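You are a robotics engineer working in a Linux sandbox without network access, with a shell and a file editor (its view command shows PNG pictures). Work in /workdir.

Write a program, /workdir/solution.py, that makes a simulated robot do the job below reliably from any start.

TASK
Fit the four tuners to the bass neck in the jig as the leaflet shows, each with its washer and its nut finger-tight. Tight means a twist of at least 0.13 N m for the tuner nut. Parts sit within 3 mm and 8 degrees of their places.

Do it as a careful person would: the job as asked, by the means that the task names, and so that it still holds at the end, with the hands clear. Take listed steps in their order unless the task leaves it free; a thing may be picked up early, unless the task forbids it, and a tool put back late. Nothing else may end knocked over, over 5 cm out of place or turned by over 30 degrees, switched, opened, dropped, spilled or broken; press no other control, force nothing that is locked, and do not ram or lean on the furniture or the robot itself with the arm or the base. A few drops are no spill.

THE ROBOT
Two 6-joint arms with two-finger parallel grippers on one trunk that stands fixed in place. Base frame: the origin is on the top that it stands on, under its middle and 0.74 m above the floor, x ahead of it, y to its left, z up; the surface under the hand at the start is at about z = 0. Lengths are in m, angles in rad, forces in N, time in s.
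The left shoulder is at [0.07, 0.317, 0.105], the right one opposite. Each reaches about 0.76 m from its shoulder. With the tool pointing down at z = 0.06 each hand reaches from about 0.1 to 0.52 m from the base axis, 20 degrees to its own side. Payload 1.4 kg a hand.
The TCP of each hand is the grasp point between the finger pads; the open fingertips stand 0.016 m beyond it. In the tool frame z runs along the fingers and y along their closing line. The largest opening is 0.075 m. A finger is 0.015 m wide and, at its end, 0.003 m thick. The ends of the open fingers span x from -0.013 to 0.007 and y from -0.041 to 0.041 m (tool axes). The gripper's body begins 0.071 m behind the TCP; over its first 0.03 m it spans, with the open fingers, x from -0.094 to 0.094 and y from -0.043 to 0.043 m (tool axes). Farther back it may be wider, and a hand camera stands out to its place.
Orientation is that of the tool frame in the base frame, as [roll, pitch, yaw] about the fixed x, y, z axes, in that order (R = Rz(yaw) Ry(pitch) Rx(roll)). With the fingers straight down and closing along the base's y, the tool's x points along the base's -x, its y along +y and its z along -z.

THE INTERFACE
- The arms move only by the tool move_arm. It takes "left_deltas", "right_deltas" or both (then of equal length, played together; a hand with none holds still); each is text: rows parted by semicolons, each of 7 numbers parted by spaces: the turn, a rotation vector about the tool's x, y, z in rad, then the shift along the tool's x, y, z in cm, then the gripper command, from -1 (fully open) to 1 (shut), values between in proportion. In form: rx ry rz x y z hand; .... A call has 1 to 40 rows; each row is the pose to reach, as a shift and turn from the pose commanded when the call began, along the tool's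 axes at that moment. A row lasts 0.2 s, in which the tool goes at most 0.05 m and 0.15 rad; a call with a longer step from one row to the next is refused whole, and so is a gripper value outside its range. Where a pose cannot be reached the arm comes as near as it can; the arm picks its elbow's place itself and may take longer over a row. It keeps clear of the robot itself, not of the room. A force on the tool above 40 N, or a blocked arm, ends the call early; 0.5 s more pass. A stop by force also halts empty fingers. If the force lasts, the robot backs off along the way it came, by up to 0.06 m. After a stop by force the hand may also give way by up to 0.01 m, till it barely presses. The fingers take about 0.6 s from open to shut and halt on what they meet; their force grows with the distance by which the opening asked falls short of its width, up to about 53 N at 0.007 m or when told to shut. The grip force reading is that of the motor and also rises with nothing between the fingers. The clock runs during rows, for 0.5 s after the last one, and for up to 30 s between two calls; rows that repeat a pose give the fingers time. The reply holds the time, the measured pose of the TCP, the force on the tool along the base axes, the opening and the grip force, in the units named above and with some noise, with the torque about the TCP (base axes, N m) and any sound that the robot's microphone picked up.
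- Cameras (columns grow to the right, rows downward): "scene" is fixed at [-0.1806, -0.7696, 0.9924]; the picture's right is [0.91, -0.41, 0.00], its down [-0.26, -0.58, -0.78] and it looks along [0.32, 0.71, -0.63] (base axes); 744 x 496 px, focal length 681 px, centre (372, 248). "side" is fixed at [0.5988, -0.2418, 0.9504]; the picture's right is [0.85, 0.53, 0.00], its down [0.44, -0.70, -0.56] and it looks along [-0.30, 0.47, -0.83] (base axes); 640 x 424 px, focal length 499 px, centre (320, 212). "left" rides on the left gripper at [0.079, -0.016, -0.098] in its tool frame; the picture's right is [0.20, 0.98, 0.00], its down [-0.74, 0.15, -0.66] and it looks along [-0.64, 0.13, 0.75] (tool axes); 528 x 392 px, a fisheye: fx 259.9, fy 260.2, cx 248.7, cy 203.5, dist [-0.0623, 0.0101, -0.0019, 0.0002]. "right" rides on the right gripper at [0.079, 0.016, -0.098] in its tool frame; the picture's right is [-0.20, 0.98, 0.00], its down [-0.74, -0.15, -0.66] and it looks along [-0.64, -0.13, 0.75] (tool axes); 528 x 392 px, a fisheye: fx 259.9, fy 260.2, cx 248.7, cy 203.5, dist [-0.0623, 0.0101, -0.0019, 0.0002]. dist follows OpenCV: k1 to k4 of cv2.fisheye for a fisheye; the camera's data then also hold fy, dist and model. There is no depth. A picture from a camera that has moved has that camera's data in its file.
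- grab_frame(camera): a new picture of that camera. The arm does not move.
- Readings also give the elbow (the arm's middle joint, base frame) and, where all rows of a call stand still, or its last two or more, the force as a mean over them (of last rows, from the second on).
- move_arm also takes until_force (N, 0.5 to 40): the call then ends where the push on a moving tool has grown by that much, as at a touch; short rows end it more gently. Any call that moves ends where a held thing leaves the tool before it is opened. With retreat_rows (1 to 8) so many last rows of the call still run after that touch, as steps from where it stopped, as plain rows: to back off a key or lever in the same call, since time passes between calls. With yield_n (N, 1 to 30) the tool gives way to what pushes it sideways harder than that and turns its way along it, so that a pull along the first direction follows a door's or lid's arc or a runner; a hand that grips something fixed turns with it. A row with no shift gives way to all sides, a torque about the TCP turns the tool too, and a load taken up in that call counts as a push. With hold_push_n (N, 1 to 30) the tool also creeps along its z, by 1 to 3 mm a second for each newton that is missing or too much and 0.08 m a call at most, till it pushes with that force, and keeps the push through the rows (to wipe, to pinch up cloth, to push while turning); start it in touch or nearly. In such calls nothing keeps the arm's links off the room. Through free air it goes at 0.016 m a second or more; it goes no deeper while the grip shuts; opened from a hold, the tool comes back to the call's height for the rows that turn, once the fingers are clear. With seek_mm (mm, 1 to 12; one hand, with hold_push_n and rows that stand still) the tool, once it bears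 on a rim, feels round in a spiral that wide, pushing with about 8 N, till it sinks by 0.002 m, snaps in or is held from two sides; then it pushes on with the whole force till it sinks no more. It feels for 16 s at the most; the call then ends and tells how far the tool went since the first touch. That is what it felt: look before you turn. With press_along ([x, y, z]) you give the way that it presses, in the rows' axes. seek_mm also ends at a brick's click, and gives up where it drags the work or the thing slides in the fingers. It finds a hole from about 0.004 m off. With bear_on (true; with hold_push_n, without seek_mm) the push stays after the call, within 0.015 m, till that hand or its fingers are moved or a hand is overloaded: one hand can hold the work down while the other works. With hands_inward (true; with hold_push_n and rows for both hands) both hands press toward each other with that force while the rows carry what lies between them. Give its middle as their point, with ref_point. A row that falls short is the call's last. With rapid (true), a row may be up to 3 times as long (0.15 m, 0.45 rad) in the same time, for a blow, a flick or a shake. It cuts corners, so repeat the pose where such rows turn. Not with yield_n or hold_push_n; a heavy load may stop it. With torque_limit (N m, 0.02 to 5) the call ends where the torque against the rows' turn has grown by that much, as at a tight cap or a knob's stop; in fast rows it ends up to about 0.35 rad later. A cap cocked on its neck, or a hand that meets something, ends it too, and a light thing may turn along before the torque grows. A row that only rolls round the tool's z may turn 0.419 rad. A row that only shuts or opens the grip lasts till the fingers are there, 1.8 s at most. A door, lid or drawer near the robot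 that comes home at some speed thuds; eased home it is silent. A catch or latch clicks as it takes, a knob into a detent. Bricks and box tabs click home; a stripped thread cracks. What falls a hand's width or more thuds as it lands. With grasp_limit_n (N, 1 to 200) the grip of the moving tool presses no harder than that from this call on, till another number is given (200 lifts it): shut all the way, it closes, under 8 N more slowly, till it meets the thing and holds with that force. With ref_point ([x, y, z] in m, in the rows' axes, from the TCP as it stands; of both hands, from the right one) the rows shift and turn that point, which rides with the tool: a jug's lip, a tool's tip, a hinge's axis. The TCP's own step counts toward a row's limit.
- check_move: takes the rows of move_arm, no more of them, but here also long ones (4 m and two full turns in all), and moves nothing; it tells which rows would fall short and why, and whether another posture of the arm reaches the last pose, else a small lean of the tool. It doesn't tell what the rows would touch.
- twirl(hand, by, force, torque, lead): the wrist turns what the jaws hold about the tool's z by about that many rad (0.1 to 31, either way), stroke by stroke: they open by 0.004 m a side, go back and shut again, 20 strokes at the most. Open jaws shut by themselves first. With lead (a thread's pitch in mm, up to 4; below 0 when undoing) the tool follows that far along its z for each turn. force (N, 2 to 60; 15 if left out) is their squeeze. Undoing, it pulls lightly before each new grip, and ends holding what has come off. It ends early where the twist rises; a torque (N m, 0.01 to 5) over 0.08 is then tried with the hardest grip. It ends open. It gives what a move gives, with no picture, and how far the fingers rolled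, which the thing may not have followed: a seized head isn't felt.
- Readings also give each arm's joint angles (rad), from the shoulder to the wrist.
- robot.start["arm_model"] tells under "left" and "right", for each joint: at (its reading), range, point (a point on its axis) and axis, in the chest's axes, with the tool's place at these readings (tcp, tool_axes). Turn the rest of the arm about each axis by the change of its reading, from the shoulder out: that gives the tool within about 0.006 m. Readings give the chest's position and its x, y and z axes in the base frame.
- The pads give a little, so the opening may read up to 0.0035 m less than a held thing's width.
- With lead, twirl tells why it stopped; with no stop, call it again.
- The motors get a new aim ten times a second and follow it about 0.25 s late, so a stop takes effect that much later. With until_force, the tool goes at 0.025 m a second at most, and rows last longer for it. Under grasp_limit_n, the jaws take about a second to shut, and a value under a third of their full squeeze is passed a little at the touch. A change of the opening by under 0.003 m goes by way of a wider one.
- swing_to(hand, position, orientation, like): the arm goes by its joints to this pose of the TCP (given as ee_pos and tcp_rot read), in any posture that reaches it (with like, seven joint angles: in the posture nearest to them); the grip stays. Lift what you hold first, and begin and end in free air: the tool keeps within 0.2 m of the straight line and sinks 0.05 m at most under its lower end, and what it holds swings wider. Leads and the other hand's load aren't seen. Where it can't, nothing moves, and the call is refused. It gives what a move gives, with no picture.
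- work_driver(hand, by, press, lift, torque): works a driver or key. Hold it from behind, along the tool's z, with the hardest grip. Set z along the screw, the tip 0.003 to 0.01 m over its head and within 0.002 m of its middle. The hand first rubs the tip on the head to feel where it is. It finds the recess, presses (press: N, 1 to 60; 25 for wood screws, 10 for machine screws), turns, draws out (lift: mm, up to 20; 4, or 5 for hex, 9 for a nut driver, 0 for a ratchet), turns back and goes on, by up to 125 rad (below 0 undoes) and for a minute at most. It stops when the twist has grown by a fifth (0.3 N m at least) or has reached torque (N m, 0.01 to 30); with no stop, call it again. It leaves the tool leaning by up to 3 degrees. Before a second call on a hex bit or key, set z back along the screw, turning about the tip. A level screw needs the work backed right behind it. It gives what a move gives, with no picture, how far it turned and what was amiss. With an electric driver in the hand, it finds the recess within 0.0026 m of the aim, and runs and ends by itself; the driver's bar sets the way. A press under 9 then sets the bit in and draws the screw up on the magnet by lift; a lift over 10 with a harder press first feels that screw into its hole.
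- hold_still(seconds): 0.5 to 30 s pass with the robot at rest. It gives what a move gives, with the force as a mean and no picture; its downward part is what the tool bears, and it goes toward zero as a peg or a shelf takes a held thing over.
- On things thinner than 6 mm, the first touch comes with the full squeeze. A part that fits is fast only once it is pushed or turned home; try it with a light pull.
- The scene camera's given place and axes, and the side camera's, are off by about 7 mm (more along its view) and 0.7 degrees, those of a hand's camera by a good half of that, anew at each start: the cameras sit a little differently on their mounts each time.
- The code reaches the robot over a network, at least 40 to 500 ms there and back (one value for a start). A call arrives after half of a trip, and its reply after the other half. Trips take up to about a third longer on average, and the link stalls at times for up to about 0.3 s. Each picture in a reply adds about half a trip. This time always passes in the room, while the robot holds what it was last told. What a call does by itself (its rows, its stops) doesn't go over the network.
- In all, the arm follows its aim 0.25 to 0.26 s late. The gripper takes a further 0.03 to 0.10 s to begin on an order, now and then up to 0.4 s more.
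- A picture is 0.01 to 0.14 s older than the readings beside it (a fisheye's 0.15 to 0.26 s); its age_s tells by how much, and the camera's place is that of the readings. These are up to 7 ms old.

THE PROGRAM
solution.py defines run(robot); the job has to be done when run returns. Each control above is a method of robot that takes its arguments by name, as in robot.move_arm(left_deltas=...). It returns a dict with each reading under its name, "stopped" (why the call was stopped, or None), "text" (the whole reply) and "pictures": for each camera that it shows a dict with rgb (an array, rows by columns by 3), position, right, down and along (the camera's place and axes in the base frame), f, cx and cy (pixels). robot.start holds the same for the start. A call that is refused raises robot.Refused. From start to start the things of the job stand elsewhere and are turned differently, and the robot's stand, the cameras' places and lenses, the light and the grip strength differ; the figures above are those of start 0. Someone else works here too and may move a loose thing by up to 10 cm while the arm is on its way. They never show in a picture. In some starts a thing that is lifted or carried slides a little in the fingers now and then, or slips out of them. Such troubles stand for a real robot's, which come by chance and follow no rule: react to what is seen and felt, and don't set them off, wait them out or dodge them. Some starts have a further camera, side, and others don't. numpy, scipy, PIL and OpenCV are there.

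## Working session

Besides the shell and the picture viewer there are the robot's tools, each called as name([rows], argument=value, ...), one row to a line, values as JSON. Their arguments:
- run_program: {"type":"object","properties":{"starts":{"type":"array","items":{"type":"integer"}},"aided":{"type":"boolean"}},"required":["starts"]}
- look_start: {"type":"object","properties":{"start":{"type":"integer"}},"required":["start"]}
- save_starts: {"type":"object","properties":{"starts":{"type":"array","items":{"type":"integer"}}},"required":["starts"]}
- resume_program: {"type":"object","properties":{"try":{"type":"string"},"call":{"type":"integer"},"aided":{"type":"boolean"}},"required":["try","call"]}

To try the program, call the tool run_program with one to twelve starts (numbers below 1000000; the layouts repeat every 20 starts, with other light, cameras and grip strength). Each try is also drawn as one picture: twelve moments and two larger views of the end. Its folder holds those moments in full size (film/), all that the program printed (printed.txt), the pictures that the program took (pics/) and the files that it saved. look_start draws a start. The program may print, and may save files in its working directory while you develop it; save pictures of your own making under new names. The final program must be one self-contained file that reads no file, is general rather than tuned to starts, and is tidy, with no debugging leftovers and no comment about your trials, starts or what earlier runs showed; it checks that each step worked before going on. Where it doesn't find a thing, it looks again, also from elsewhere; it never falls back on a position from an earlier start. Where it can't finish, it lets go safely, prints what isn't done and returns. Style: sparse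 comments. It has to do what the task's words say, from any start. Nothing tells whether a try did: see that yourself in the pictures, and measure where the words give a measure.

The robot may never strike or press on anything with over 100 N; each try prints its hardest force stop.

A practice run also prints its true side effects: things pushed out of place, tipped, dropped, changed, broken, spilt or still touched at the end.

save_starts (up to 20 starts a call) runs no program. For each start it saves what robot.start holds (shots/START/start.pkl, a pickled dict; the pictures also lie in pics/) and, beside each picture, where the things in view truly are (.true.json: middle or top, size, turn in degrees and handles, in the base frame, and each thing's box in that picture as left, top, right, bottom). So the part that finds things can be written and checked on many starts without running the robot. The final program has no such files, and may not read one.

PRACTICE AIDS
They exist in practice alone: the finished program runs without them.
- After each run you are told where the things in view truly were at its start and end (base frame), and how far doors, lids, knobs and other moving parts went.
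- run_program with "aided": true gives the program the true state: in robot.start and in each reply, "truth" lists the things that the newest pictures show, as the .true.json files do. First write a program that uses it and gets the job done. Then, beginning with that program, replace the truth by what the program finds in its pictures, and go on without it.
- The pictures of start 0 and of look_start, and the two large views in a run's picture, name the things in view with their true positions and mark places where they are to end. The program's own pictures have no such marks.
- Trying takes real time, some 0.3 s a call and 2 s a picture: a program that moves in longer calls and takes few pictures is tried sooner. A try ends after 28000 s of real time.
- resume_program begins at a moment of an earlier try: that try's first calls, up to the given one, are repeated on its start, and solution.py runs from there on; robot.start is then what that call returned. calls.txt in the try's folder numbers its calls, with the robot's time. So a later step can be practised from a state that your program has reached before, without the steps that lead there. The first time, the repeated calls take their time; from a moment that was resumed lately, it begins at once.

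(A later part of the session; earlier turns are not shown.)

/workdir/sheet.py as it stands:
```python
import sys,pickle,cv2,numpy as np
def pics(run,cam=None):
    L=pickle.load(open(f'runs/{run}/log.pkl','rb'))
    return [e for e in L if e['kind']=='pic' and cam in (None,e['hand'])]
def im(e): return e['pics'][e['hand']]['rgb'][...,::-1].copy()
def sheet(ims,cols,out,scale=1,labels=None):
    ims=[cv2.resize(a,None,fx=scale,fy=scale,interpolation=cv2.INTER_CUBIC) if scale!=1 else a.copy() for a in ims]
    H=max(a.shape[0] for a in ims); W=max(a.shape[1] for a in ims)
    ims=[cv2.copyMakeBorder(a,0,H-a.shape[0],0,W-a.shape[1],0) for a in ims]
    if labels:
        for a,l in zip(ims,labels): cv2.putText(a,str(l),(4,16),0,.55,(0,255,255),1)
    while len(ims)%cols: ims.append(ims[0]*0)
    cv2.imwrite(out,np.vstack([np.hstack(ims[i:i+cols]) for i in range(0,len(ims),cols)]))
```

run_program(starts=[16,7,15,6,17])

```text
start 16: the program ran to its end; ended at 240 s after 184 calls; force stops 0; side effects: none; picture: runs/005_start16/film.png
truly, at the start (base frame, m): bass neck middle [0.473, -0.016, 0.016], turned -89.0 degrees; bass tuner middle [0.376, 0.358, 0.027], turned -88.0 degrees; tuner washer middle [0.338, 0.075, 0.016], turned 90.0 degrees; bass tuner middle [0.352, 0.273, 0.027], turned -88.0 degrees; tuner washer middle [0.338, 0.035, 0.016], turned 90.0 degrees; bass tuner middle [0.305, 0.148, 0.027], turned -156.0 degrees; tuner washer middle [0.338, -0.005, 0.016], turned 90.0 degrees; bass tuner middle [0.535, 0.319, 0.027], turned 25.0 degrees; tuner washer middle [0.338, -0.045, 0.016], turned 90.0 degrees; tuner nut middle [0.296, -0.034, 0.004], turned 172.0 degrees; tuner nut middle [0.272, 0.387, 0.004], turned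 148.0 degrees; tuner nut middle [0.344, -0.093, 0.004], turned -166.0 degrees; tuner nut middle [0.216, -0.015, 0.004], turned 96.0 degrees; scrap tray middle [0.392, -0.395, 0.016], turned -90.0 degrees; blown tube middle [0.247, -0.405, 0.052], turned -90.0 degrees; tube rest middle [0.247, -0.405, 0.01], turned -90.0 degrees
truly, at the end (base frame, m): bass neck middle [0.473, -0.016, 0.016], turned -89.0 degrees; bass tuner middle [0.376, 0.358, 0.027], turned -88.0 degrees; tuner washer middle [0.338, 0.075, 0.016], turned 90.0 degrees; bass tuner middle [0.352, 0.273, 0.027], turned -88.0 degrees; tuner washer middle [0.338, 0.035, 0.016], turned 90.0 degrees; bass tuner middle [0.305, 0.148, 0.027], turned -156.0 degrees; tuner washer middle [0.338, -0.005, 0.016], turned 90.0 degrees; bass tuner middle [0.535, 0.319, 0.027], turned 25.0 degrees; tuner washer middle [0.338, -0.045, 0.016], turned 90.0 degrees; tuner nut middle [0.296, -0.034, 0.004], turned 172.0 degrees; tuner nut middle [0.272, 0.387, 0.004], turned 148.0 degrees; tuner nut middle [0.344, -0.093, 0.004], turned -166.0 degrees; tuner nut middle [0.216, -0.015, 0.004], turned 96.0 degrees; scrap tray middle [0.392, -0.395, 0.016], turned -90.0 degrees; blown tube middle [0.247, -0.405, 0.052], turned -90.0 degrees; tube rest middle [0.247, -0.405, 0.01], turned -90.0 degrees
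  8.2 -4.6  2.   4.3]
   hold [ 2.1  0.5 -0.3]
5 0 [-0.5 -1.8  0.5] [-4.6 -2.9  1.5  3.9  0.5 -4.2] [ 5.8 -6.7  6.2  4.1  1.3  8.1]
5 1 [ 1.   0.6 -0.6] [ 0.7  0.9  0.8 -6.1  0.5 -0.9] [ 5.1  6.4 -8.6 -2.5  1.4  9. ]
5 2 [-0.9 -0.6 -0.3] [-0.2  3.6 -1.3  5.5 -0.1 -1.8] [ 6.   3.7 -6.5  4.6  1.9  9.9]
5 3 [-0.2  0.3 -0.4] [ 1.   2.2 -0.3  0.6  0.5  4.6] [  4.7 -12.5   7.7  -8.5   1.4   5.3]
   hold [-0.3  0.3 -0.4]
6 0 [0.9 0.9 1.2] [ 2.8  3.5 -8.7  4.6  1.  -2.8] [ -5.2 -15.6  16.  -13.1   0.8  -3.2]
6 1 [-0.4  0.1 -0.5] [ 0.5 -8.3  9.7 -9.3  0.   4.1] [-5.7 -7.3  6.3 -3.8  1.8  3.8]
6 2 [-1.4 -2.2 -0. ] [-3.6 -2.4  3.6  4.9  1.  -7.2] [ -1.6   9.1 -11.3   3.9   0.9  -0.2]
6 3 [ 1.5  1.4 -0.3] [ 1.   4.9 -4.3 -3.1 -0.5  6.6] [ 4.4  4.2 -7.  -5.5  2.3  4.4]
   hold [ 1.6  1.4 -0.3]
7 0 [-1.7 -1.4 -0.3] [-1.5 -0.4  2.9  5.4 -0.  -2.1] [ 6.  -9.7 -9.5  1.6  1.9  6.7]
7 1 [1.7 0.5 1.1] [-1.3 -1.6 -4.  -2.2  0.1  0.3] [ 7.3 -8.6 -5.5 -8.8  1.8  6.4]
7 2 [-0.5  0.2  0.9] [ 3.1 -2.8 -1.2  2.9  2.3  1.5] [ 4.2  8.2  9.7  1.  -0.5  5.1]
7 3 [ 0.5  0.4 -1.6] [-0.5  1.8  4.3 -7.7 -0.9  3.1] [-2.3  6.4  5.4 -3.9 -3.8 -9.2]
   hold [ 0.5  0.4 -1.7]
touch 0.027 [ 0.3516 -0.2182  0.0321] [-0.2, -0.1, 1.7]
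touch 0.024 [ 0.3511 -0.2184  0.0289] [0.6, 1.3, 0.8]
touch 0.021 [ 0.3518 -0.2184  0.0259] [0.4, 0.2, 1.1]
touch 0.018 [ 0.3519 -0.2185  0.0228] [0.4, 1.1, 0.7]
touch 0.015 [ 0.3514 -0.2183  0.0192] [-0.1, 0.8, 0.8]
touch 0.012 [ 0.3516 -0.2183  0.017 ] [0.4, 0.8, 4.6]
touch 0.009 [ 0.3516 -0.2183  0.0169] [0.6, 0.7, 5.0]
touch 0.006 [ 0.3516 -0.2184  0.0168] [1.4, 0.6, 7.8]
touch 0.003 [ 0.3516 -0.2184  0.0167] [1.6, 0.0, 8.8]
touch 0.0 [ 0.3516 -0.2184  0.0166] [1.3, -0.6, 10.8]
touch -0.003 [ 0.3515 -0.2183  0.0166] [2.1, 0.5, 13.7]
touch -0.006 [ 0.3514 -0.218   0.0165] [1.2, -0.7, 14.9]
touch 0.027 [ 0.1716 -0.1661  0.0299] [0.1, -0.1, 0.5]
touch 0.024 [ 0.1712 -0.1664  0.0269] [-0.1, 0.0, 1.3]
touch 0.021 [ 0.171  -0.1666  0.024 ] [-0.1, 0.1, 0.9]
touch 0.018 [ 0.1702 -0.1671  0.0209] [-0.3, -0.1, 2.6]
touch 0.015 [ 0.1707 -0.1671  0.0191] [0.1, -0.2, 3.2]
touch 0.012 [ 0.1707 -0.1671  0.019 ] [0.5, 0.5, 7.8]
touch 0.009 [ 0.1707 -0.167   0.0189] [-0.7, 0.1, 9.7]
touch 0.006 [ 0.1707 -0.167   0.0188] [-0.2, -0.3, 13.9]
touch 0.003 [ 0.1707 -0.1669  0.0188] [-0.3, 0.6, 15.8]
touch -0.0 [ 0.1712 -0.1672  0.0186] [-0.6, 2.1, 20.2]
touch -0.003 [ 0.171  -0.167   0.0186] [-0.9, 2.6, 22.6]
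touch -0.006 [ 0.1704 -0.1676  0.0175] [-1.4, 1.3, 26.7]
wall 380.1490068435669

start 7: the program ran to its end; ended at 276 s after 184 calls; force stops 0; side effects: none; picture: runs/005_start7/film.png
truly, at the start (base frame, m): bass neck middle [0.466, -0.03, 0.016], turned -89.0 degrees; bass tuner middle [0.407, 0.374, 0.027], turned 24.0 degrees; tuner washer middle [0.338, 0.075, 0.016], turned 90.0 degrees; bass tuner middle [0.352, 0.239, 0.027], turned -99.0 degrees; tuner washer middle [0.338, 0.035, 0.016], turned 90.0 degrees; bass tuner middle [0.355, 0.171, 0.027], turned -76.0 degrees; tuner washer middle [0.338, -0.005, 0.016], turned 90.0 degrees; bass tuner middle [0.311, 0.351, 0.027], turned 159.0 degrees; tuner washer middle [0.338, -0.045, 0.016], turned 90.0 degrees; tuner nut middle [0.25, 0.149, 0.014], turned -68.0 degrees; tuner nut middle [0.237, 0.192, 0.014], turned 78.0 degrees; tuner nut middle [0.371, -0.11, 0.004], turned 42.0 degrees; tuner nut middle [0.29, -0.048, 0.004], turned 113.0 degrees; scrap tray middle [0.392, -0.395, 0.016], turned -90.0 degrees; blown tube middle [0.247, -0.405, 0.052], turned -90.0 degrees; tube rest middle [0.247, -0.405, 0.01], turned -90.0 degrees
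truly, at the end (base frame, m): bass neck middle [0.466, -0.03, 0.016], turned -89.0 degrees; bass tuner middle [0.407, 0.374, 0.027], turned 24.0 degrees; tuner washer middle [0.338, 0.075, 0.016], turned 90.0 degrees; bass tuner middle [0.352, 0.239, 0.027], turned -99.0 degrees; tuner washer middle [0.338, 0.035, 0.016], turned 90.0 degrees; bass tuner middle [0.355, 0.171, 0.027], turned -76.0 degrees; tuner washer middle [0.338, -0.005, 0.016], turned 90.0 degrees; bass tuner middle [0.311, 0.351, 0.027], turned 159.0 degrees; tuner washer middle [0.338, -0.045, 0.016], turned 90.0 degrees; tuner nut middle [0.25, 0.149, 0.014], turned -68.0 degrees; tuner nut middle [0.237, 0.192, 0.014], turned 78.0 degrees; tuner nut middle [0.371, -0.11, 0.004], turned 42.0 degrees; tuner nut middle [0.29, -0.048, 0.004], turned 113.0 degrees; scrap tray middle [0.392, -0.395, 0.016], turned -90.0 degrees; blown tube middle [0.247, -0.405, 0.052], turned -90.0 degrees; tube rest middle [0.247, -0.405, 0.01], turned -90.0 degrees
  7.4]
   hold [ 0.5  0.8 -0.5]
5 0 [-0.  -0.7 -1.2] [-2.5  4.6  1.  -0.4 -0.9 -4.1] [ 7.  -8.4  3.7 -3.  -2.4 11.8]
5 1 [-0.4 -0.4 -1.2] [-0.9  3.8  1.8 -0.4 -0.9 -2.5] [  7.9 -12.2   2.8  -2.9  -2.4  14.3]
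5 2 [0.9 1.6 1.1] [ 2.5  0.1 -5.1 -0.2 -1.3  4.1] [  4.5 -12.2  -6.1  -3.2  -2.   10.3]
5 3 [ 1.8 -0.7  1.4] [-6.5 -2.4 -3.8  0.1 -0.8  0.1] [ 4.  -9.8 11.7 -3.5  3.  -1. ]
   hold [ 1.8 -0.8  1.4]
6 0 [ 0.  -1.   0.2] [-4.1  1.8 -1.9  4.4 -0.4  1.5] [ 1.4  2.6 13.4 -7.9  2.6 -2.2]
6 1 [-0.3  0.1 -0.8] [ 0.6 -0.3  3.7 -3.6 -0.5  0.2] [  7.8 -11.    9.7  -4.3   2.7  -2.4]
6 2 [-1.3  0.3 -0.3] [ 3.9 -0.9  2.7  0.8  0.5  0.3] [  4.5 -10.4  -7.    7.6   1.7  -2.5]
6 3 [-0.8 -0.8  0.3] [-1.4 -0.2 -0.2  4.7 -0.4 -1.8] [ -1.1 -11.2  -6.8   3.7   2.6  -0.4]
   hold [-0.7 -0.8  0.4]
7 0 [-1.1 -0.3 -1. ] [ 1.4 -3.1  7.2 -3.9  0.4 -0.2] [  4.6  -8.3 -13.4   7.2   1.8  11.1]
7 1 [1.3 0.4 1.7] [-1.8  0.2 -7.6  4.1 -0.   5.8] [-0.6  5.5 -5.7  3.1  2.2  5.1]
7 2 [1.4 1.1 0.5] [ 1.   0.8 -3.8 -3.1 -0.9 -0.6] [ 5.5  4.9 12.1 -6.4  3.  -5.4]
7 3 [-2.1 -0.3 -0.6] [ 3.9 -0.9  4.2  2.8  0.9 -1.7] [ 2.5  6.6  7.8  3.4  1.3 -4.4]
   hold [-2.2 -0.4 -0.6]
touch 0.027 [ 0.3512 -0.2184  0.0317] [-1.3, 0.5, 0.1]
touch 0.024 [ 0.3517 -0.218   0.0282] [0.4, 0.3, 0.5]
touch 0.021 [ 0.3516 -0.2182  0.0241] [0.3, 0.9, 0.6]
touch 0.018 [ 0.3523 -0.2182  0.0224] [-0.1, -0.1, 0.8]
touch 0.015 [ 0.3522 -0.2184  0.0193] [0.7, 0.0, 1.4]
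touch 0.012 [ 0.3523 -0.2184  0.0171] [-0.3, 0.6, 0.9]
touch 0.009 [ 0.3527 -0.2182  0.0156] [0.1, -0.8, 4.1]
touch 0.006 [ 0.3528 -0.2182  0.0153] [0.8, 1.3, 5.7]
touch 0.003 [ 0.3528 -0.2181  0.0152] [2.4, 1.4, 8.1]
touch 0.0 [ 0.3528 -0.2179  0.0149] [2.7, 1.2, 10.7]
touch -0.003 [ 0.3528 -0.2176  0.0147] [1.9, 0.8, 10.7]
touch -0.006 [ 0.3527 -0.2176  0.0141] [1.5, 0.0, 12.7]
touch 0.027 [ 0.1711 -0.1674  0.0298] [0.3, 0.3, 1.4]
touch 0.024 [ 0.1709 -0.1674  0.0277] [0.5, 0.2, 3.2]
touch 0.021 [ 0.1709 -0.1673  0.0274] [-0.6, -0.1, 5.7]
touch 0.018 [ 0.1711 -0.1676  0.0273] [-0.8, 1.3, 9.4]
touch 0.015 [ 0.1709 -0.1675  0.027 ] [0.2, 1.9, 11.7]
touch 0.012 [ 0.1709 -0.1676  0.0268] [0.0, 1.2, 13.0]
touch 0.009 [ 0.1707 -0.1676  0.0261] [-1.1, 1.8, 18.8]
touch 0.006 [ 0.1707 -0.1676  0.0259] [-1.5, 2.3, 19.8]
touch 0.003 [ 0.1704 -0.1678  0.0253] [-2.4, 2.6, 24.1]
touch -0.0 [ 0.1703 -0.1681  0.0243] [-3.4, 3.0, 25.8]
touch -0.003 [ 0.1689 -0.169   0.0224] [-2.9, 3.2, 27.0]
touch -0.006 [ 0.1683 -0.1695  0.022 ] [-3.6, 4.0, 30.0]
wall 419.28715896606445

start 15: the program ran to its end; ended at 245 s after 184 calls; force stops 0; side effects: none; picture: runs/005_start15/film.png
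truly, at the start (base frame, m): bass neck middle [0.474, -0.014, 0.016], turned -91.0 degrees; bass tuner middle [0.359, 0.351, 0.027], turned -46.0 degrees; tuner washer middle [0.338, 0.075, 0.016], turned 90.0 degrees; bass tuner middle [0.36, 0.269, 0.027], turned -113.0 degrees; tuner washer middle [0.338, 0.035, 0.016], turned 90.0 degrees; bass tuner middle [0.356, 0.195, 0.027], turned -96.0 degrees; tuner washer middle [0.338, -0.005, 0.016], turned 90.0 degrees; bass tuner middle [0.371, 0.132, 0.027], turned -93.0 degrees; tuner washer middle [0.338, -0.045, 0.016], turned 90.0 degrees; tuner nut middle [0.239, 0.338, 0.004], turned 162.0 degrees; tuner nut middle [0.349, -0.152, 0.004], turned -62.0 degrees; tuner nut middle [0.275, 0.181, 0.014], turned 37.0 degrees; tuner nut middle [0.337, -0.103, 0.004], turned 86.0 degrees; scrap tray middle [0.392, -0.395, 0.016], turned -90.0 degrees; blown tube middle [0.247, -0.405, 0.052], turned -90.0 degrees; tube rest middle [0.247, -0.405, 0.01], turned -90.0 degrees
truly, at the end (base frame, m): bass neck middle [0.474, -0.014, 0.016], turned -91.0 degrees; bass tuner middle [0.359, 0.351, 0.027], turned -46.0 degrees; tuner washer middle [0.338, 0.075, 0.016], turned 90.0 degrees; bass tuner middle [0.36, 0.269, 0.027], turned -113.0 degrees; tuner washer middle [0.338, 0.035, 0.016], turned 90.0 degrees; bass tuner middle [0.356, 0.195, 0.027], turned -96.0 degrees; tuner washer middle [0.338, -0.005, 0.016], turned 90.0 degrees; bass tuner middle [0.371, 0.132, 0.027], turned -93.0 degrees; tuner washer middle [0.338, -0.045, 0.016], turned 90.0 degrees; tuner nut middle [0.239, 0.338, 0.004], turned 162.0 degrees; tuner nut middle [0.349, -0.152, 0.004], turned -62.0 degrees; tuner nut middle [0.275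, 0.181, 0.014], turned 37.0 degrees; tuner nut middle [0.337, -0.103, 0.004], turned 86.0 degrees; scrap tray middle [0.392, -0.395, 0.016], turned -90.0 degrees; blown tube middle [0.247, -0.405, 0.052], turned -90.0 degrees; tube rest middle [0.247, -0.405, 0.01], turned -90.0 degrees
   1.9]
   hold [ 0.6 -0.3 -0. ]
5 0 [ 0.8 -0.8  0.7] [-3.5 -3.2 -0.  -1.1  0.4 -4.1] [ 5.  -9.4  6.1 -4.2  2.5  6.9]
5 1 [-1.  -0.4  0.1] [ 0.6 -0.8  1.1  3.1  0.  -1. ] [4.4 5.4 5.  5.3 2.9 7.9]
5 2 [-0.2  0.2 -0.5] [ 1.4  2.5 -0.2  0.2  0.5 -0.2] [ 3.6  2.1 -8.9 -7.5  2.4  7.1]
5 3 [ 1.1 -0.   0.1] [-1.8 -1.5  0.5 -4.1  0.9  1.8] [ -1.7 -10.4  -9.5  -3.2   2.    5.1]
   hold [ 1.2 -0.   0.2]
6 0 [-0.1  1.   1.3] [ 5.  -2.7 -3.   1.9  1.5 -0.6] [-6.5  6.   8.2 -5.5  1.4 -5.3]
6 1 [ 0.2 -0.3  0.3] [ 0.1  0.9 -2.1  1.9  1.4 -3.5] [-6.6  5.1 10.3 -7.4 -4.2 -2.5]
6 2 [-0.3 -1.1 -1.9] [-4.8  2.6  5.9 -3.9 -1.9  0.8] [-1.6  3.4  4.4 -3.5 -2.3  8. ]
6 3 [-0.9  0.   0.1] [ 0.8  1.7 -1.2  4.7 -0.9  2.4] [  4.6 -12.3  -8.4   4.4   2.8   6.4]
   hold [-0.8  0.   0.2]
7 0 [ 0.6 -0.3 -1.3] [-2.6  1.8  3.2 -5.8 -1.4 -3. ] [  7.3 -14.4 -10.9   9.7   3.4   9.5]
7 1 [ 0.2 -0.3 -0.3] [-1.9 -0.2  1.3 -1.9 -1.4 -2.3] [  9.3 -14.2 -12.3  11.6   4.8  11.9]
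7 2 [-0.1 -0.5  0.7] [-2.1 -2.3 -0.5  2.  -1.4 -2.5] [ 11.4 -12.1 -11.8   9.6   6.2  14.4]
7 3 [-0.3  1.2  0.6] [ 5.1 -3.  -0.1 -1.3  0.5  1.5] [  6.3   4.8 -12.2  -1.8   5.7  12.9]
   hold [-0.3  1.3  0.7]
touch 0.027 [ 0.3514 -0.2185  0.0319] [-0.5, -0.1, 1.4]
touch 0.024 [ 0.3508 -0.2189  0.029 ] [0.6, 1.4, 0.5]
touch 0.021 [ 0.3509 -0.2186  0.026 ] [-0.3, 0.0, 1.4]
touch 0.018 [ 0.3511 -0.2186  0.0226] [0.5, 0.6, 1.4]
touch 0.015 [ 0.3512 -0.2186  0.0197] [0.1, 0.1, 0.8]
touch 0.012 [ 0.3515 -0.2186  0.0164] [-0.1, 0.4, 1.7]
touch 0.009 [ 0.3516 -0.2184  0.0159] [1.0, 0.7, 5.2]
touch 0.006 [ 0.3517 -0.2183  0.0159] [0.4, -0.5, 6.1]
touch 0.003 [ 0.3517 -0.2183  0.0158] [1.4, 1.2, 8.7]
touch 0.0 [ 0.3517 -0.2182  0.0157] [1.8, 1.1, 10.9]
touch -0.003 [ 0.3517 -0.2182  0.0156] [1.9, 0.8, 13.9]
touch -0.006 [ 0.3517 -0.2182  0.0156] [1.5, 0.8, 15.2]
touch 0.027 [ 0.1703 -0.1692  0.0296] [0.3, -0.2, 1.0]
touch 0.024 [ 0.1704 -0.169   0.027 ] [0.5, -0.1, 1.9]
touch 0.021 [ 0.1702 -0.1686  0.0236] [0.9, -1.7, 1.5]
touch 0.018 [ 0.1699 -0.169   0.0205] [0.5, 0.5, 1.4]
touch 0.015 [ 0.1701 -0.1688  0.0181] [0.6, 0.3, 3.5]
touch 0.012 [ 0.1703 -0.1689  0.018 ] [0.3, 0.7, 5.9]
touch 0.009 [ 0.1704 -0.1689  0.0179] [-0.1, 0.0, 9.6]
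touch 0.006 [ 0.1701 -0.1686  0.0177] [-0.7, 0.2, 11.6]
touch 0.003 [ 0.1703 -0.1688  0.0176] [-0.5, 1.1, 16.7]
touch -0.0 [ 0.1703 -0.1689  0.0175] [-0.5, 1.9, 19.2]
touch -0.003 [ 0.1702 -0.1687  0.0174] [0.6, 1.3, 22.4]
touch -0.006 [ 0.1699 -0.1689  0.0166] [-0.9, 2.5, 26.2]
wall 402.48774695396423

start 6: the program ran to its end; ended at 239 s after 184 calls; force stops 0; side effects: none; picture: runs/005_start6/film.png
truly, at the start (base frame, m): bass neck middle [0.466, -0.013, 0.016], turned -91.0 degrees; bass tuner middle [0.4, 0.358, 0.027], turned 87.0 degrees; tuner washer middle [0.342, 0.008, 0.016], turned 90.0 degrees; bass tuner middle [0.349, 0.296, 0.027], turned 83.0 degrees; tuner washer middle [0.342, -0.032, 0.016], turned 90.0 degrees; bass tuner middle [0.354, 0.215, 0.027], turned -112.0 degrees; tuner washer middle [0.342, -0.072, 0.016], turned 90.0 degrees; bass tuner middle [0.349, 0.128, 0.027], turned -96.0 degrees; tuner washer middle [0.342, -0.112, 0.016], turned 90.0 degrees; tuner nut middle [0.285, -0.081, 0.009], turned 94.0 degrees; tuner nut middle [0.246, -0.084, 0.014], turned -7.0 degrees; tuner nut middle [0.254, 0.128, 0.014], turned 138.0 degrees; tuner nut middle [0.194, -0.064, 0.004], turned 41.0 degrees; scrap tray middle [0.392, -0.395, 0.016], turned -90.0 degrees; blown tube middle [0.247, -0.405, 0.052], turned -90.0 degrees; tube rest middle [0.247, -0.405, 0.01], turned -90.0 degrees
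truly, at the end (base frame, m): bass neck middle [0.466, -0.013, 0.016], turned -91.0 degrees; bass tuner middle [0.4, 0.358, 0.027], turned 87.0 degrees; tuner washer middle [0.342, 0.008, 0.016], turned 90.0 degrees; bass tuner middle [0.349, 0.296, 0.027], turned 83.0 degrees; tuner washer middle [0.342, -0.032, 0.016], turned 90.0 degrees; bass tuner middle [0.354, 0.215, 0.027], turned -112.0 degrees; tuner washer middle [0.342, -0.072, 0.016], turned 90.0 degrees; bass tuner middle [0.349, 0.128, 0.027], turned -96.0 degrees; tuner washer middle [0.342, -0.112, 0.016], turned 90.0 degrees; tuner nut middle [0.285, -0.081, 0.009], turned 94.0 degrees; tuner nut middle [0.246, -0.084, 0.014], turned -7.0 degrees; tuner nut middle [0.254, 0.128, 0.014], turned 138.0 degrees; tuner nut middle [0.194, -0.064, 0.004], turned 41.0 degrees; scrap tray middle [0.392, -0.395, 0.016], turned -90.0 degrees; blown tube middle [0.247, -0.405, 0.052], turned -90.0 degrees; tube rest middle [0.247, -0.405, 0.01], turned -90.0 degrees
-2.4  7.9  6.8 -3.  -0.1  6.6]
   hold [ 0.2 -0.6 -0.2]
5 0 [-0.   0.8  0.6] [ 1.9  2.6 -4.7  3.7 -1.3  0.3] [ 3.7 -9.2 11.5 -7.  -2.6  6.3]
5 1 [-0.5 -1.  -0.9] [-2.5 -0.7  4.9 -1.7  0.5  1.1] [-0.7 -8.5  6.6 -5.4  1.2  5.5]
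5 2 [-1.4 -0.1 -0. ] [ 2.2 -0.6  1.4  3.4 -0.5 -1.4] [ 4.  -8.7 -8.8  3.8  2.1 -4.3]
5 3 [1.7 0.8 1.2] [-0.7 -1.4 -4.4 -2.   0.1  2.8] [-2.2 -7.8 -4.4 -6.7  1.5  4.1]
   hold [1.8 0.9 1.3]
6 0 [-0.5  1.3  0.8] [ 3.6  1.1 -3.9  3.9 -2.3  3.1] [ -6.6   6.4  12.9  -9.5  -1.3 -10.9]
6 1 [ 0.4 -1.3 -0.9] [-3.6  0.7  3.  -3.   1.4 -5.2] [-3.  -8.3  9.9 -6.5  1.5 -5.7]
6 2 [-1.  -0.3 -0.7] [ 1.   0.9  2.7  0.2 -1.3 -6.6] [ 3.  -8.6 -6.8  5.8 -1.4 12.1]
6 3 [-0.2 -0.7 -0.3] [-2.3  0.3  1.3  0.8  0.5  3.3] [-1.7 -8.  -8.1  5.2  2.3  8.8]
   hold [-0.1 -0.6 -0.2]
7 0 [-0.8  0.5 -0.2] [ 2.6  2.4 -1.1  3.  -0.5  3.2] [  2.5 -10.8  -6.2   1.8   3.2   5.5]
7 1 [1.6 0.4 0.1] [-1.3 -1.3 -0.3 -6.2  0.1 -0.9] [-3.2 -9.4  8.1 -4.6  2.7 -4.9]
7 2 [-1.1  0.2  0.4] [ 3.6 -0.8 -0.5  3.8  0.5 -2. ] [ 0.2  5.3  8.4  4.2  2.3 -3.7]
7 3 [ 0.5 -0.3 -0.3] [-1.7 -0.5  1.3 -2.4  1.3  3.9] [-5.1  5.1  6.5 -6.   1.5  3.5]
   hold [ 0.6 -0.2 -0.4]
touch 0.027 [ 0.352  -0.2183  0.0313] [-0.4, 0.0, 0.8]
touch 0.024 [ 0.3526 -0.2184  0.0283] [0.4, 0.7, 1.0]
touch 0.021 [ 0.3525 -0.2182  0.026 ] [0.6, 0.4, 0.7]
touch 0.018 [ 0.3519 -0.2182  0.0228] [-0.2, 1.7, 0.6]
touch 0.015 [ 0.3518 -0.2185  0.0199] [0.6, 0.8, 1.3]
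touch 0.012 [ 0.3514 -0.2184  0.0163] [0.9, 0.3, 1.9]
touch 0.009 [ 0.3517 -0.2185  0.0159] [0.1, 0.1, 3.3]
touch 0.006 [ 0.3518 -0.2186  0.0155] [0.8, 0.9, 4.9]
touch 0.003 [ 0.3517 -0.2183  0.0154] [1.9, 0.1, 6.5]
touch 0.0 [ 0.3517 -0.2183  0.0152] [0.7, 0.0, 10.0]
touch -0.003 [ 0.3517 -0.2182  0.015 ] [1.6, -0.2, 11.1]
touch -0.006 [ 0.3516 -0.218   0.0146] [1.9, -0.1, 13.8]
touch 0.027 [ 0.1699 -0.1692  0.0301] [0.5, -0.8, 0.2]
touch 0.024 [ 0.1705 -0.1684  0.0276] [0.1, -0.6, 0.4]
touch 0.021 [ 0.1704 -0.1685  0.0245] [-0.2, -0.3, 0.5]
touch 0.018 [ 0.1702 -0.1691  0.0204] [0.5, 0.3, 1.1]
touch 0.015 [ 0.1706 -0.1684  0.0183] [-0.5, -0.4, 3.0]
touch 0.012 [ 0.1706 -0.1683  0.0181] [0.0, -0.1, 6.3]
touch 0.009 [ 0.1706 -0.1683  0.0179] [-0.5, 0.2, 9.0]
touch 0.006 [ 0.1706 -0.1683  0.0178] [-1.7, 0.8, 12.8]
touch 0.003 [ 0.1707 -0.1684  0.0177] [-0.7, 2.2, 16.4]
touch -0.0 [ 0.1708 -0.1684  0.0175] [-1.7, 0.8, 17.9]
touch -0.003 [ 0.1707 -0.1682  0.0171] [-1.6, 1.0, 21.9]
touch -0.006 [ 0.1708 -0.1684  0.0168] [-2.3, 0.2, 24.2]
wall 386.15278148651123

start 17: the program ran to its end; ended at 231 s after 184 calls; force stops 0; side effects: none; picture: runs/005_start17/film.png
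truly, at the start (base frame, m): bass neck middle [0.467, 0.016, 0.016], turned -90.0 degrees; bass tuner middle [0.518, 0.341, 0.027], turned -77.0 degrees; tuner washer middle [0.338, 0.075, 0.016], turned 90.0 degrees; bass tuner middle [0.21, 0.346, 0.027], turned 39.0 degrees; tuner washer middle [0.338, 0.035, 0.016], turned 90.0 degrees; bass tuner middle [0.32, 0.207, 0.027], turned -61.0 degrees; tuner washer middle [0.338, -0.005, 0.016], turned 90.0 degrees; bass tuner middle [0.363, 0.136, 0.027], turned -89.0 degrees; tuner washer middle [0.338, -0.045, 0.016], turned 90.0 degrees; tuner nut middle [0.253, 0.193, 0.014], turned 78.0 degrees; tuner nut middle [0.395, -0.138, 0.004], turned -77.0 degrees; tuner nut middle [0.208, -0.078, 0.004], turned -61.0 degrees; tuner nut middle [0.394, -0.064, 0.009], turned -108.0 degrees; scrap tray middle [0.392, -0.395, 0.016], turned -90.0 degrees; blown tube middle [0.247, -0.405, 0.052], turned -90.0 degrees; tube rest middle [0.247, -0.405, 0.01], turned -90.0 degrees
truly, at the end (base frame, m): bass neck middle [0.467, 0.016, 0.016], turned -90.0 degrees; bass tuner middle [0.518, 0.341, 0.027], turned -77.0 degrees; tuner washer middle [0.338, 0.075, 0.016], turned 90.0 degrees; bass tuner middle [0.21, 0.346, 0.027], turned 39.0 degrees; tuner washer middle [0.338, 0.035, 0.016], turned 90.0 degrees; bass tuner middle [0.32, 0.207, 0.027], turned -61.0 degrees; tuner washer middle [0.338, -0.005, 0.016], turned 90.0 degrees; bass tuner middle [0.363, 0.136, 0.027], turned -89.0 degrees; tuner washer middle [0.338, -0.045, 0.016], turned 90.0 degrees; tuner nut middle [0.253, 0.193, 0.014], turned 78.0 degrees; tuner nut middle [0.395, -0.138, 0.004], turned -77.0 degrees; tuner nut middle [0.208, -0.078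, 0.004], turned -61.0 degrees; tuner nut middle [0.394, -0.064, 0.009], turned -108.0 degrees; scrap tray middle [0.392, -0.395, 0.016], turned -90.0 degrees; blown tube middle [0.247, -0.405, 0.052], turned -90.0 degrees; tube rest middle [0.247, -0.405, 0.01], turned -90.0 degrees
-4.5]
   hold [0.5 0.4 1.4]
5 0 [-0.1 -0.1 -0.9] [-0.2  5.2 -0.9  0.9 -0.9 -3.8] [  6.6 -13.6   9.8  -9.1   1.2  10.3]
5 1 [-0.   0.5 -0.5] [ 0.2  0.3  1.8 -2.9 -1.4  3.8] [  6.1 -13.9   7.   -5.3   1.7   6.5]
5 2 [-0.5 -0.6  0.9] [-0.7 -5.3  1.8  1.  -0.5 -5.3] [ 7.1 -8.3 -8.8  6.3  2.1  0.6]
5 3 [0.3 0.5 0.6] [ 0.4 -4.3  1.5 -3.2 -0.8  1.9] [  6.   10.1 -10.3  -3.1   2.5   9.8]
   hold [0.3 0.6 0.6]
6 0 [0.1 1.1 0.6] [ 2.7  4.6 -6.7  5.5  0.   7.3] [-4.   5.3 10.7 -8.6  1.6 -9. ]
6 1 [ 0.3 -0.5 -0.6] [-2.5  4.4 -1.4  0.9 -1.3 -4.1] [ -1.5 -13.1  12.1  -9.5   2.9  -4.9]
6 2 [-0.2  0.5 -0.5] [ 3.8  4.1 -1.8  1.2  2.3  0.2] [  1.7 -17.2  13.9  -9.8   0.7   6.2]
6 3 [ 0.2 -0.5 -0.1] [-1.3 -4.7  4.7 -4.7  1.8  2.3] [ -4.  -12.4   9.3  -5.2  -5.3   4.1]
   hold [ 0.2 -0.5 -0.1]
7 0 [-1.1 -1.5 -0.8] [-5.  -1.   5.3  0.8 -3.3 -3.4] [  8.  -11.2 -10.    6.6  -2.    7.4]
7 1 [-0.9  1.9  1. ] [ 8.5 -3.7 -0.9  0.8  1.4  6.9] [-0.5 -8.5 -9.1  6.6  0.8  0.5]
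7 2 [0.4 0.2 0.1] [ 0.3  1.9 -2.5  0.9  0.5  0.9] [ -7.8   3.6  -7.5   6.5  -3.9 -11.6]
7 3 [0.  0.  0.4] [ 0.3 -0.  -1.7  2.   0.5  0.9] [ -7.8 -10.3   8.2   5.4  -3.9 -11.6]
   hold [ 0.  -0.1  0.4]
touch 0.027 [ 0.3513 -0.2193  0.0315] [0.5, 0.5, 1.2]
touch 0.024 [ 0.3502 -0.2191  0.0285] [-1.4, -0.9, -0.1]
touch 0.021 [ 0.351  -0.2191  0.0257] [0.0, 0.3, 1.0]
touch 0.018 [ 0.3504 -0.2194  0.0215] [0.2, 0.1, 1.0]
touch 0.015 [ 0.35   -0.2196  0.0186] [0.0, -0.5, 1.2]
touch 0.012 [ 0.3502 -0.2201  0.0172] [0.9, 2.0, 4.4]
touch 0.009 [ 0.3502 -0.2199  0.0171] [0.8, 0.8, 4.3]
touch 0.006 [ 0.3503 -0.2199  0.0169] [0.8, 1.7, 7.2]
touch 0.003 [ 0.3504 -0.2193  0.0165] [0.5, 1.2, 8.2]
touch 0.0 [ 0.3503 -0.2191  0.0162] [0.0, 1.4, 9.9]
touch -0.003 [ 0.3505 -0.2194  0.016 ] [0.7, 0.4, 11.2]
touch -0.006 [ 0.3505 -0.2195  0.0157] [0.8, 2.3, 14.4]
touch 0.027 [ 0.1683 -0.1698  0.0278] [-0.2, 0.0, 1.5]
touch 0.024 [ 0.1689 -0.1692  0.026 ] [0.2, 0.2, 1.4]
touch 0.021 [ 0.1688 -0.1694  0.0229] [0.4, 0.5, 0.4]
touch 0.018 [ 0.1686 -0.1693  0.02  ] [-0.7, 0.6, 1.7]
touch 0.015 [ 0.1693 -0.1689  0.0177] [0.4, 0.2, 3.4]
touch 0.012 [ 0.1696 -0.1688  0.0174] [0.8, 0.2, 6.2]
touch 0.009 [ 0.1694 -0.1685  0.0172] [1.4, -0.6, 10.0]
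touch 0.006 [ 0.1694 -0.1684  0.017 ] [0.5, 0.9, 12.2]
touch 0.003 [ 0.1692 -0.1682  0.0168] [0.8, 0.6, 14.9]
touch -0.0 [ 0.1693 -0.1683  0.0166] [0.1, -0.4, 17.2]
touch -0.003 [ 0.1691 -0.1681  0.0165] [0.4, 0.3, 20.8]
touch -0.006 [ 0.1688 -0.1684  0.0158] [-0.1, -0.2, 24.4]
wall 381.2739737033844
```

```bash
cd /workdir
cat > cam.py <<'EOF'
import numpy as np, cv2
from kin import *
class View:
    def __init__(s,pic):
        s.rgb=pic['rgb']; s.C=np.array(pic['position'],float); R=np.c_[pic['right'],pic['down'],pic['along']]
        u,_,vt=np.linalg.svd(R); s.R=u@vt
        s.f=np.array([pic['f'],pic.get('fy',pic['f'])]); s.c=np.array([pic['cx'],pic['cy']]); s.k=pic.get('dist'); 
    def proj_cam(s,X):
        if s.k is None: return X[...,:2]/np.maximum(X[...,2:],1e-6)*s.f+s.c-.5
        r=np.hypot(X[...,0],X[...,1])+1e-12; t=np.arctan2(r,X[...,2]); t2=t*t; k=s.k
        return X[...,:2]*(t*(1+t2*(k[0]+t2*(k[1]+t2*(k[2]+t2*k[3]))))/r)[...,None]*s.f+s.c
    def proj(s,X): return s.proj_cam((np.asarray(X)-s.C)@s.R)
    def ray_cam(s,uv):
        d=(np.asarray(uv,float)-s.c)/s.f
        if s.k is None:
            v=np.concatenate([d+.5/s.f,np.ones_like(d[...,:1])],-1); return v/np.linalg.norm(v,axis=-1,keepdims=True)
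        td=np.hypot(d[...,0],d[...,1])+1e-12; t=td.copy(); k=s.k
        for _ in range(8):
            t2=t*t; t=td/(1+t2*(k[0]+t2*(k[1]+t2*(k[2]+t2*k[3]))))
        return np.concatenate([d*(np.sin(t)/td)[...,None],np.cos(t)[...,None]],-1)
    def hit(s,uv,z):
        d=s.ray_cam(uv)@s.R.T; return s.C+d*((z-s.C[2])/d[...,2])[...,None]
    def top(s,x0,x1,y0,y1,z,res,img=None):
        X,Y=np.meshgrid(np.arange(x0,x1,res),np.arange(y0,y1,res),indexing='ij')
        uv=s.proj(np.stack([X,Y,np.full_like(X,z)],-1)).astype(np.float32)
        return cv2.remap(s.rgb if img is None else img,uv[...,0],uv[...,1],cv2.INTER_CUBIC)
EOF
python3 -c "
from sheet import *; from cam import *
E=pics('005_start16','right')
ims=[]
for i in (4,6,7,9,10,12):
    v=View(E[i]['pics']['right']); ims.append(v.top(.18,.34,-.26,-.04,.014,.0004)[...,::-1])
sheet(ims,3,'v/a.png')
a=E[4]['pics']['right']['rgb'].astype(np.float32)+4
b=pics('005_start16','left')[4]['pics']['left']['rgb'].astype(np.float32)+4
f=lambda a:np.clip(128+200*np.log(a[...,1]/a[...,0]),0,255).astype(np.uint8)
sheet([cv2.cvtColor(f(x)[:260,40:460],cv2.COLOR_GRAY2BGR) for x in (a,b)],2,'v/b.png',2)
"
```

```text
(no output)
```

View /workdir/v/a.png

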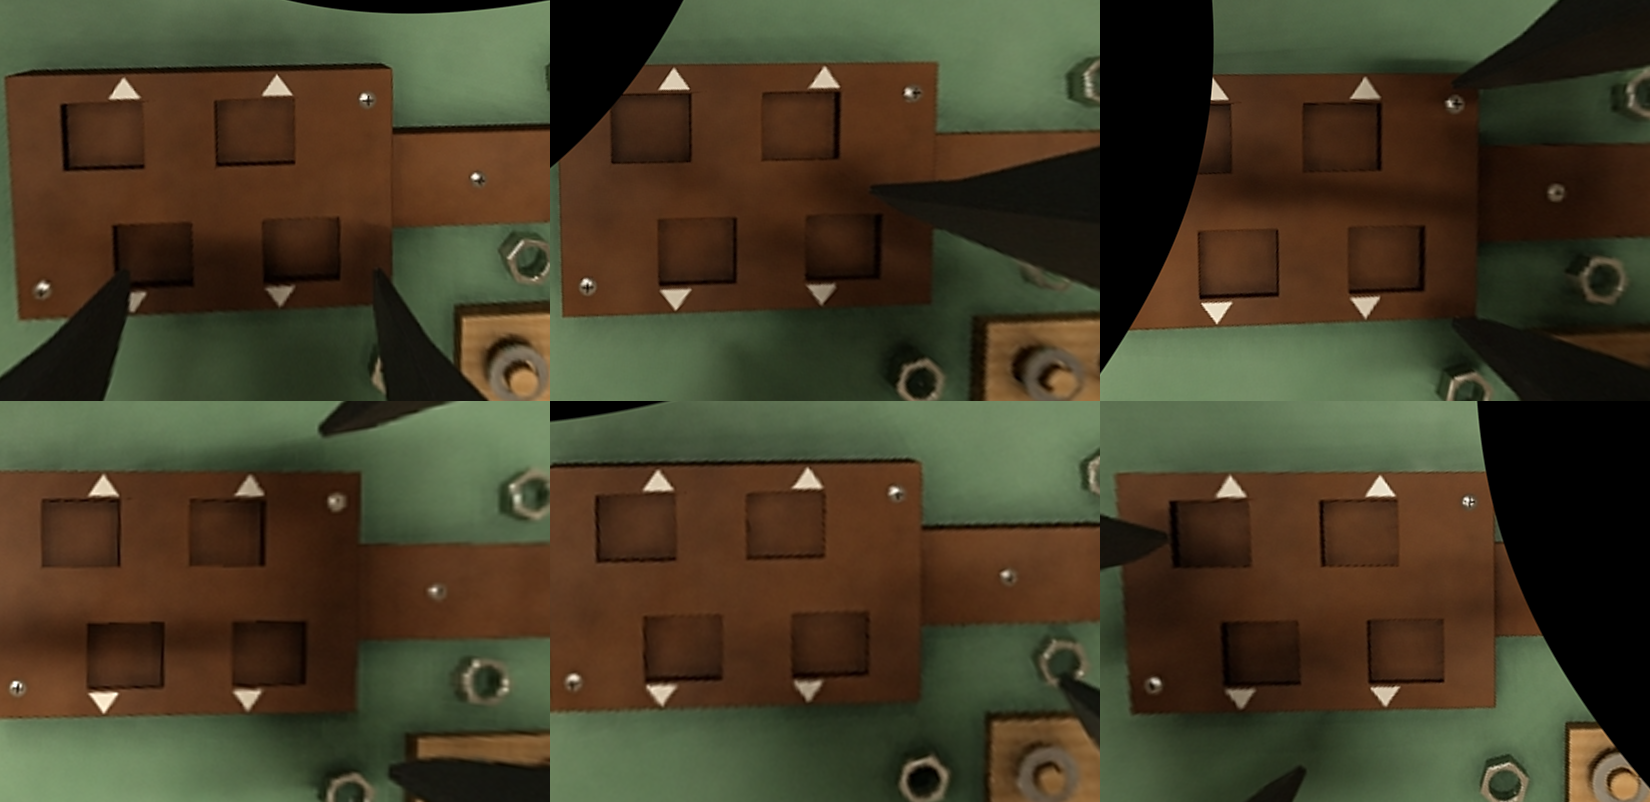

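View /workdir/v/b.png

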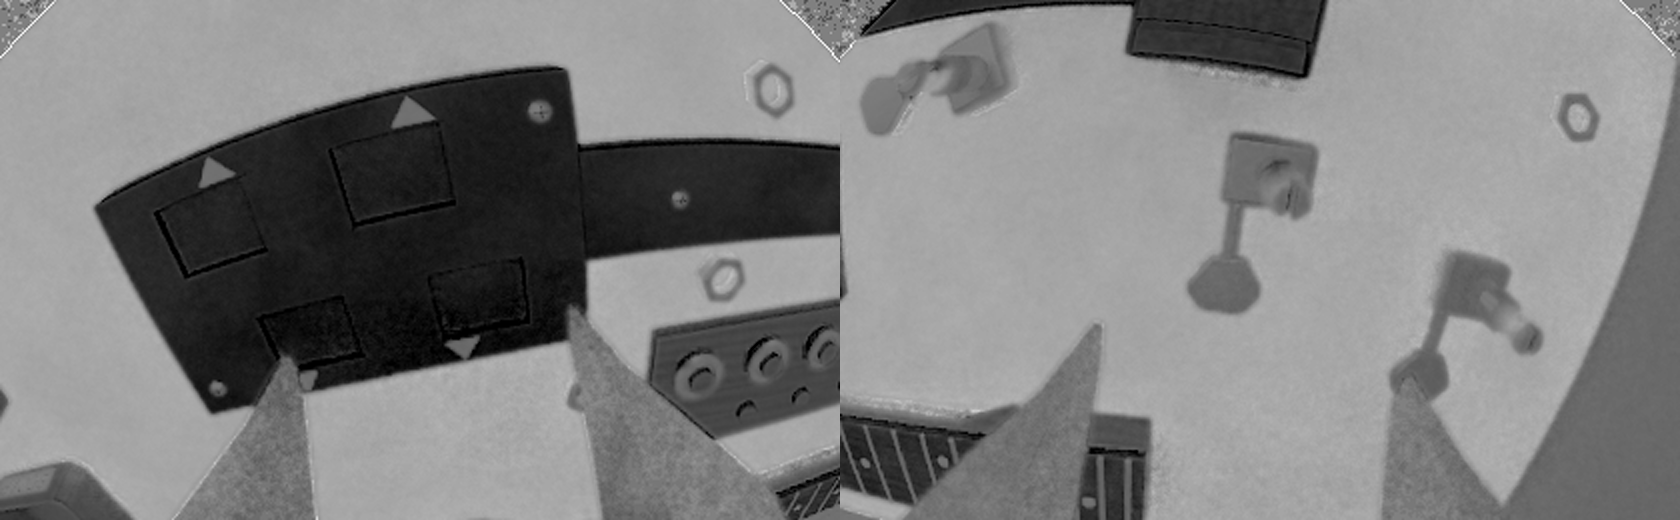

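```bash
cd /workdir; python3 -c "
from sheet import *; from cam import *
def grid(a,x0,y0,res):
    a=np.ascontiguousarray(a[...,::-1])
    for k in np.arange(-.5,.7,.02):
        r=int(round((k-x0)/res)); c=int(round((k-y0)/res))
        if 0<=r<a.shape[0]: cv2.line(a,(0,r),(8,r),(0,255,255)); cv2.putText(a,'%d'%round(k*1000),(10,r+4),0,.35,(0,255,255))
        if 0<=c<a.shape[1]: cv2.line(a,(c,0),(c,8),(0,255,255)); cv2.putText(a,'%d'%round(k*1000),(c-10,20),0,.35,(0,255,255))
    return a
R=pics('005_start15','right'); L=pics('005_start15','left')
def t(e,x0,y0,z): return grid(View(e['pics'][e['hand']]).top(x0,x0+.14,y0,y0+.22,z,.0004),x0,y0,.0004)
sheet([t(R[24],.40,-.3,.014),t(R[23],.40,-.2,.031),t(L[13],.40,-.08,.031),t(L[10],.40,.08,.031),t(L[7],.19,.12,.03),t(R[18],.29,-.1,.008),t(R[25],.40,-.3,.014),t(L[9],.19,.12,.03),t(L[14],.29,-.08,.016)],3,'v/a.png')
"
```

```text
(no output)
```

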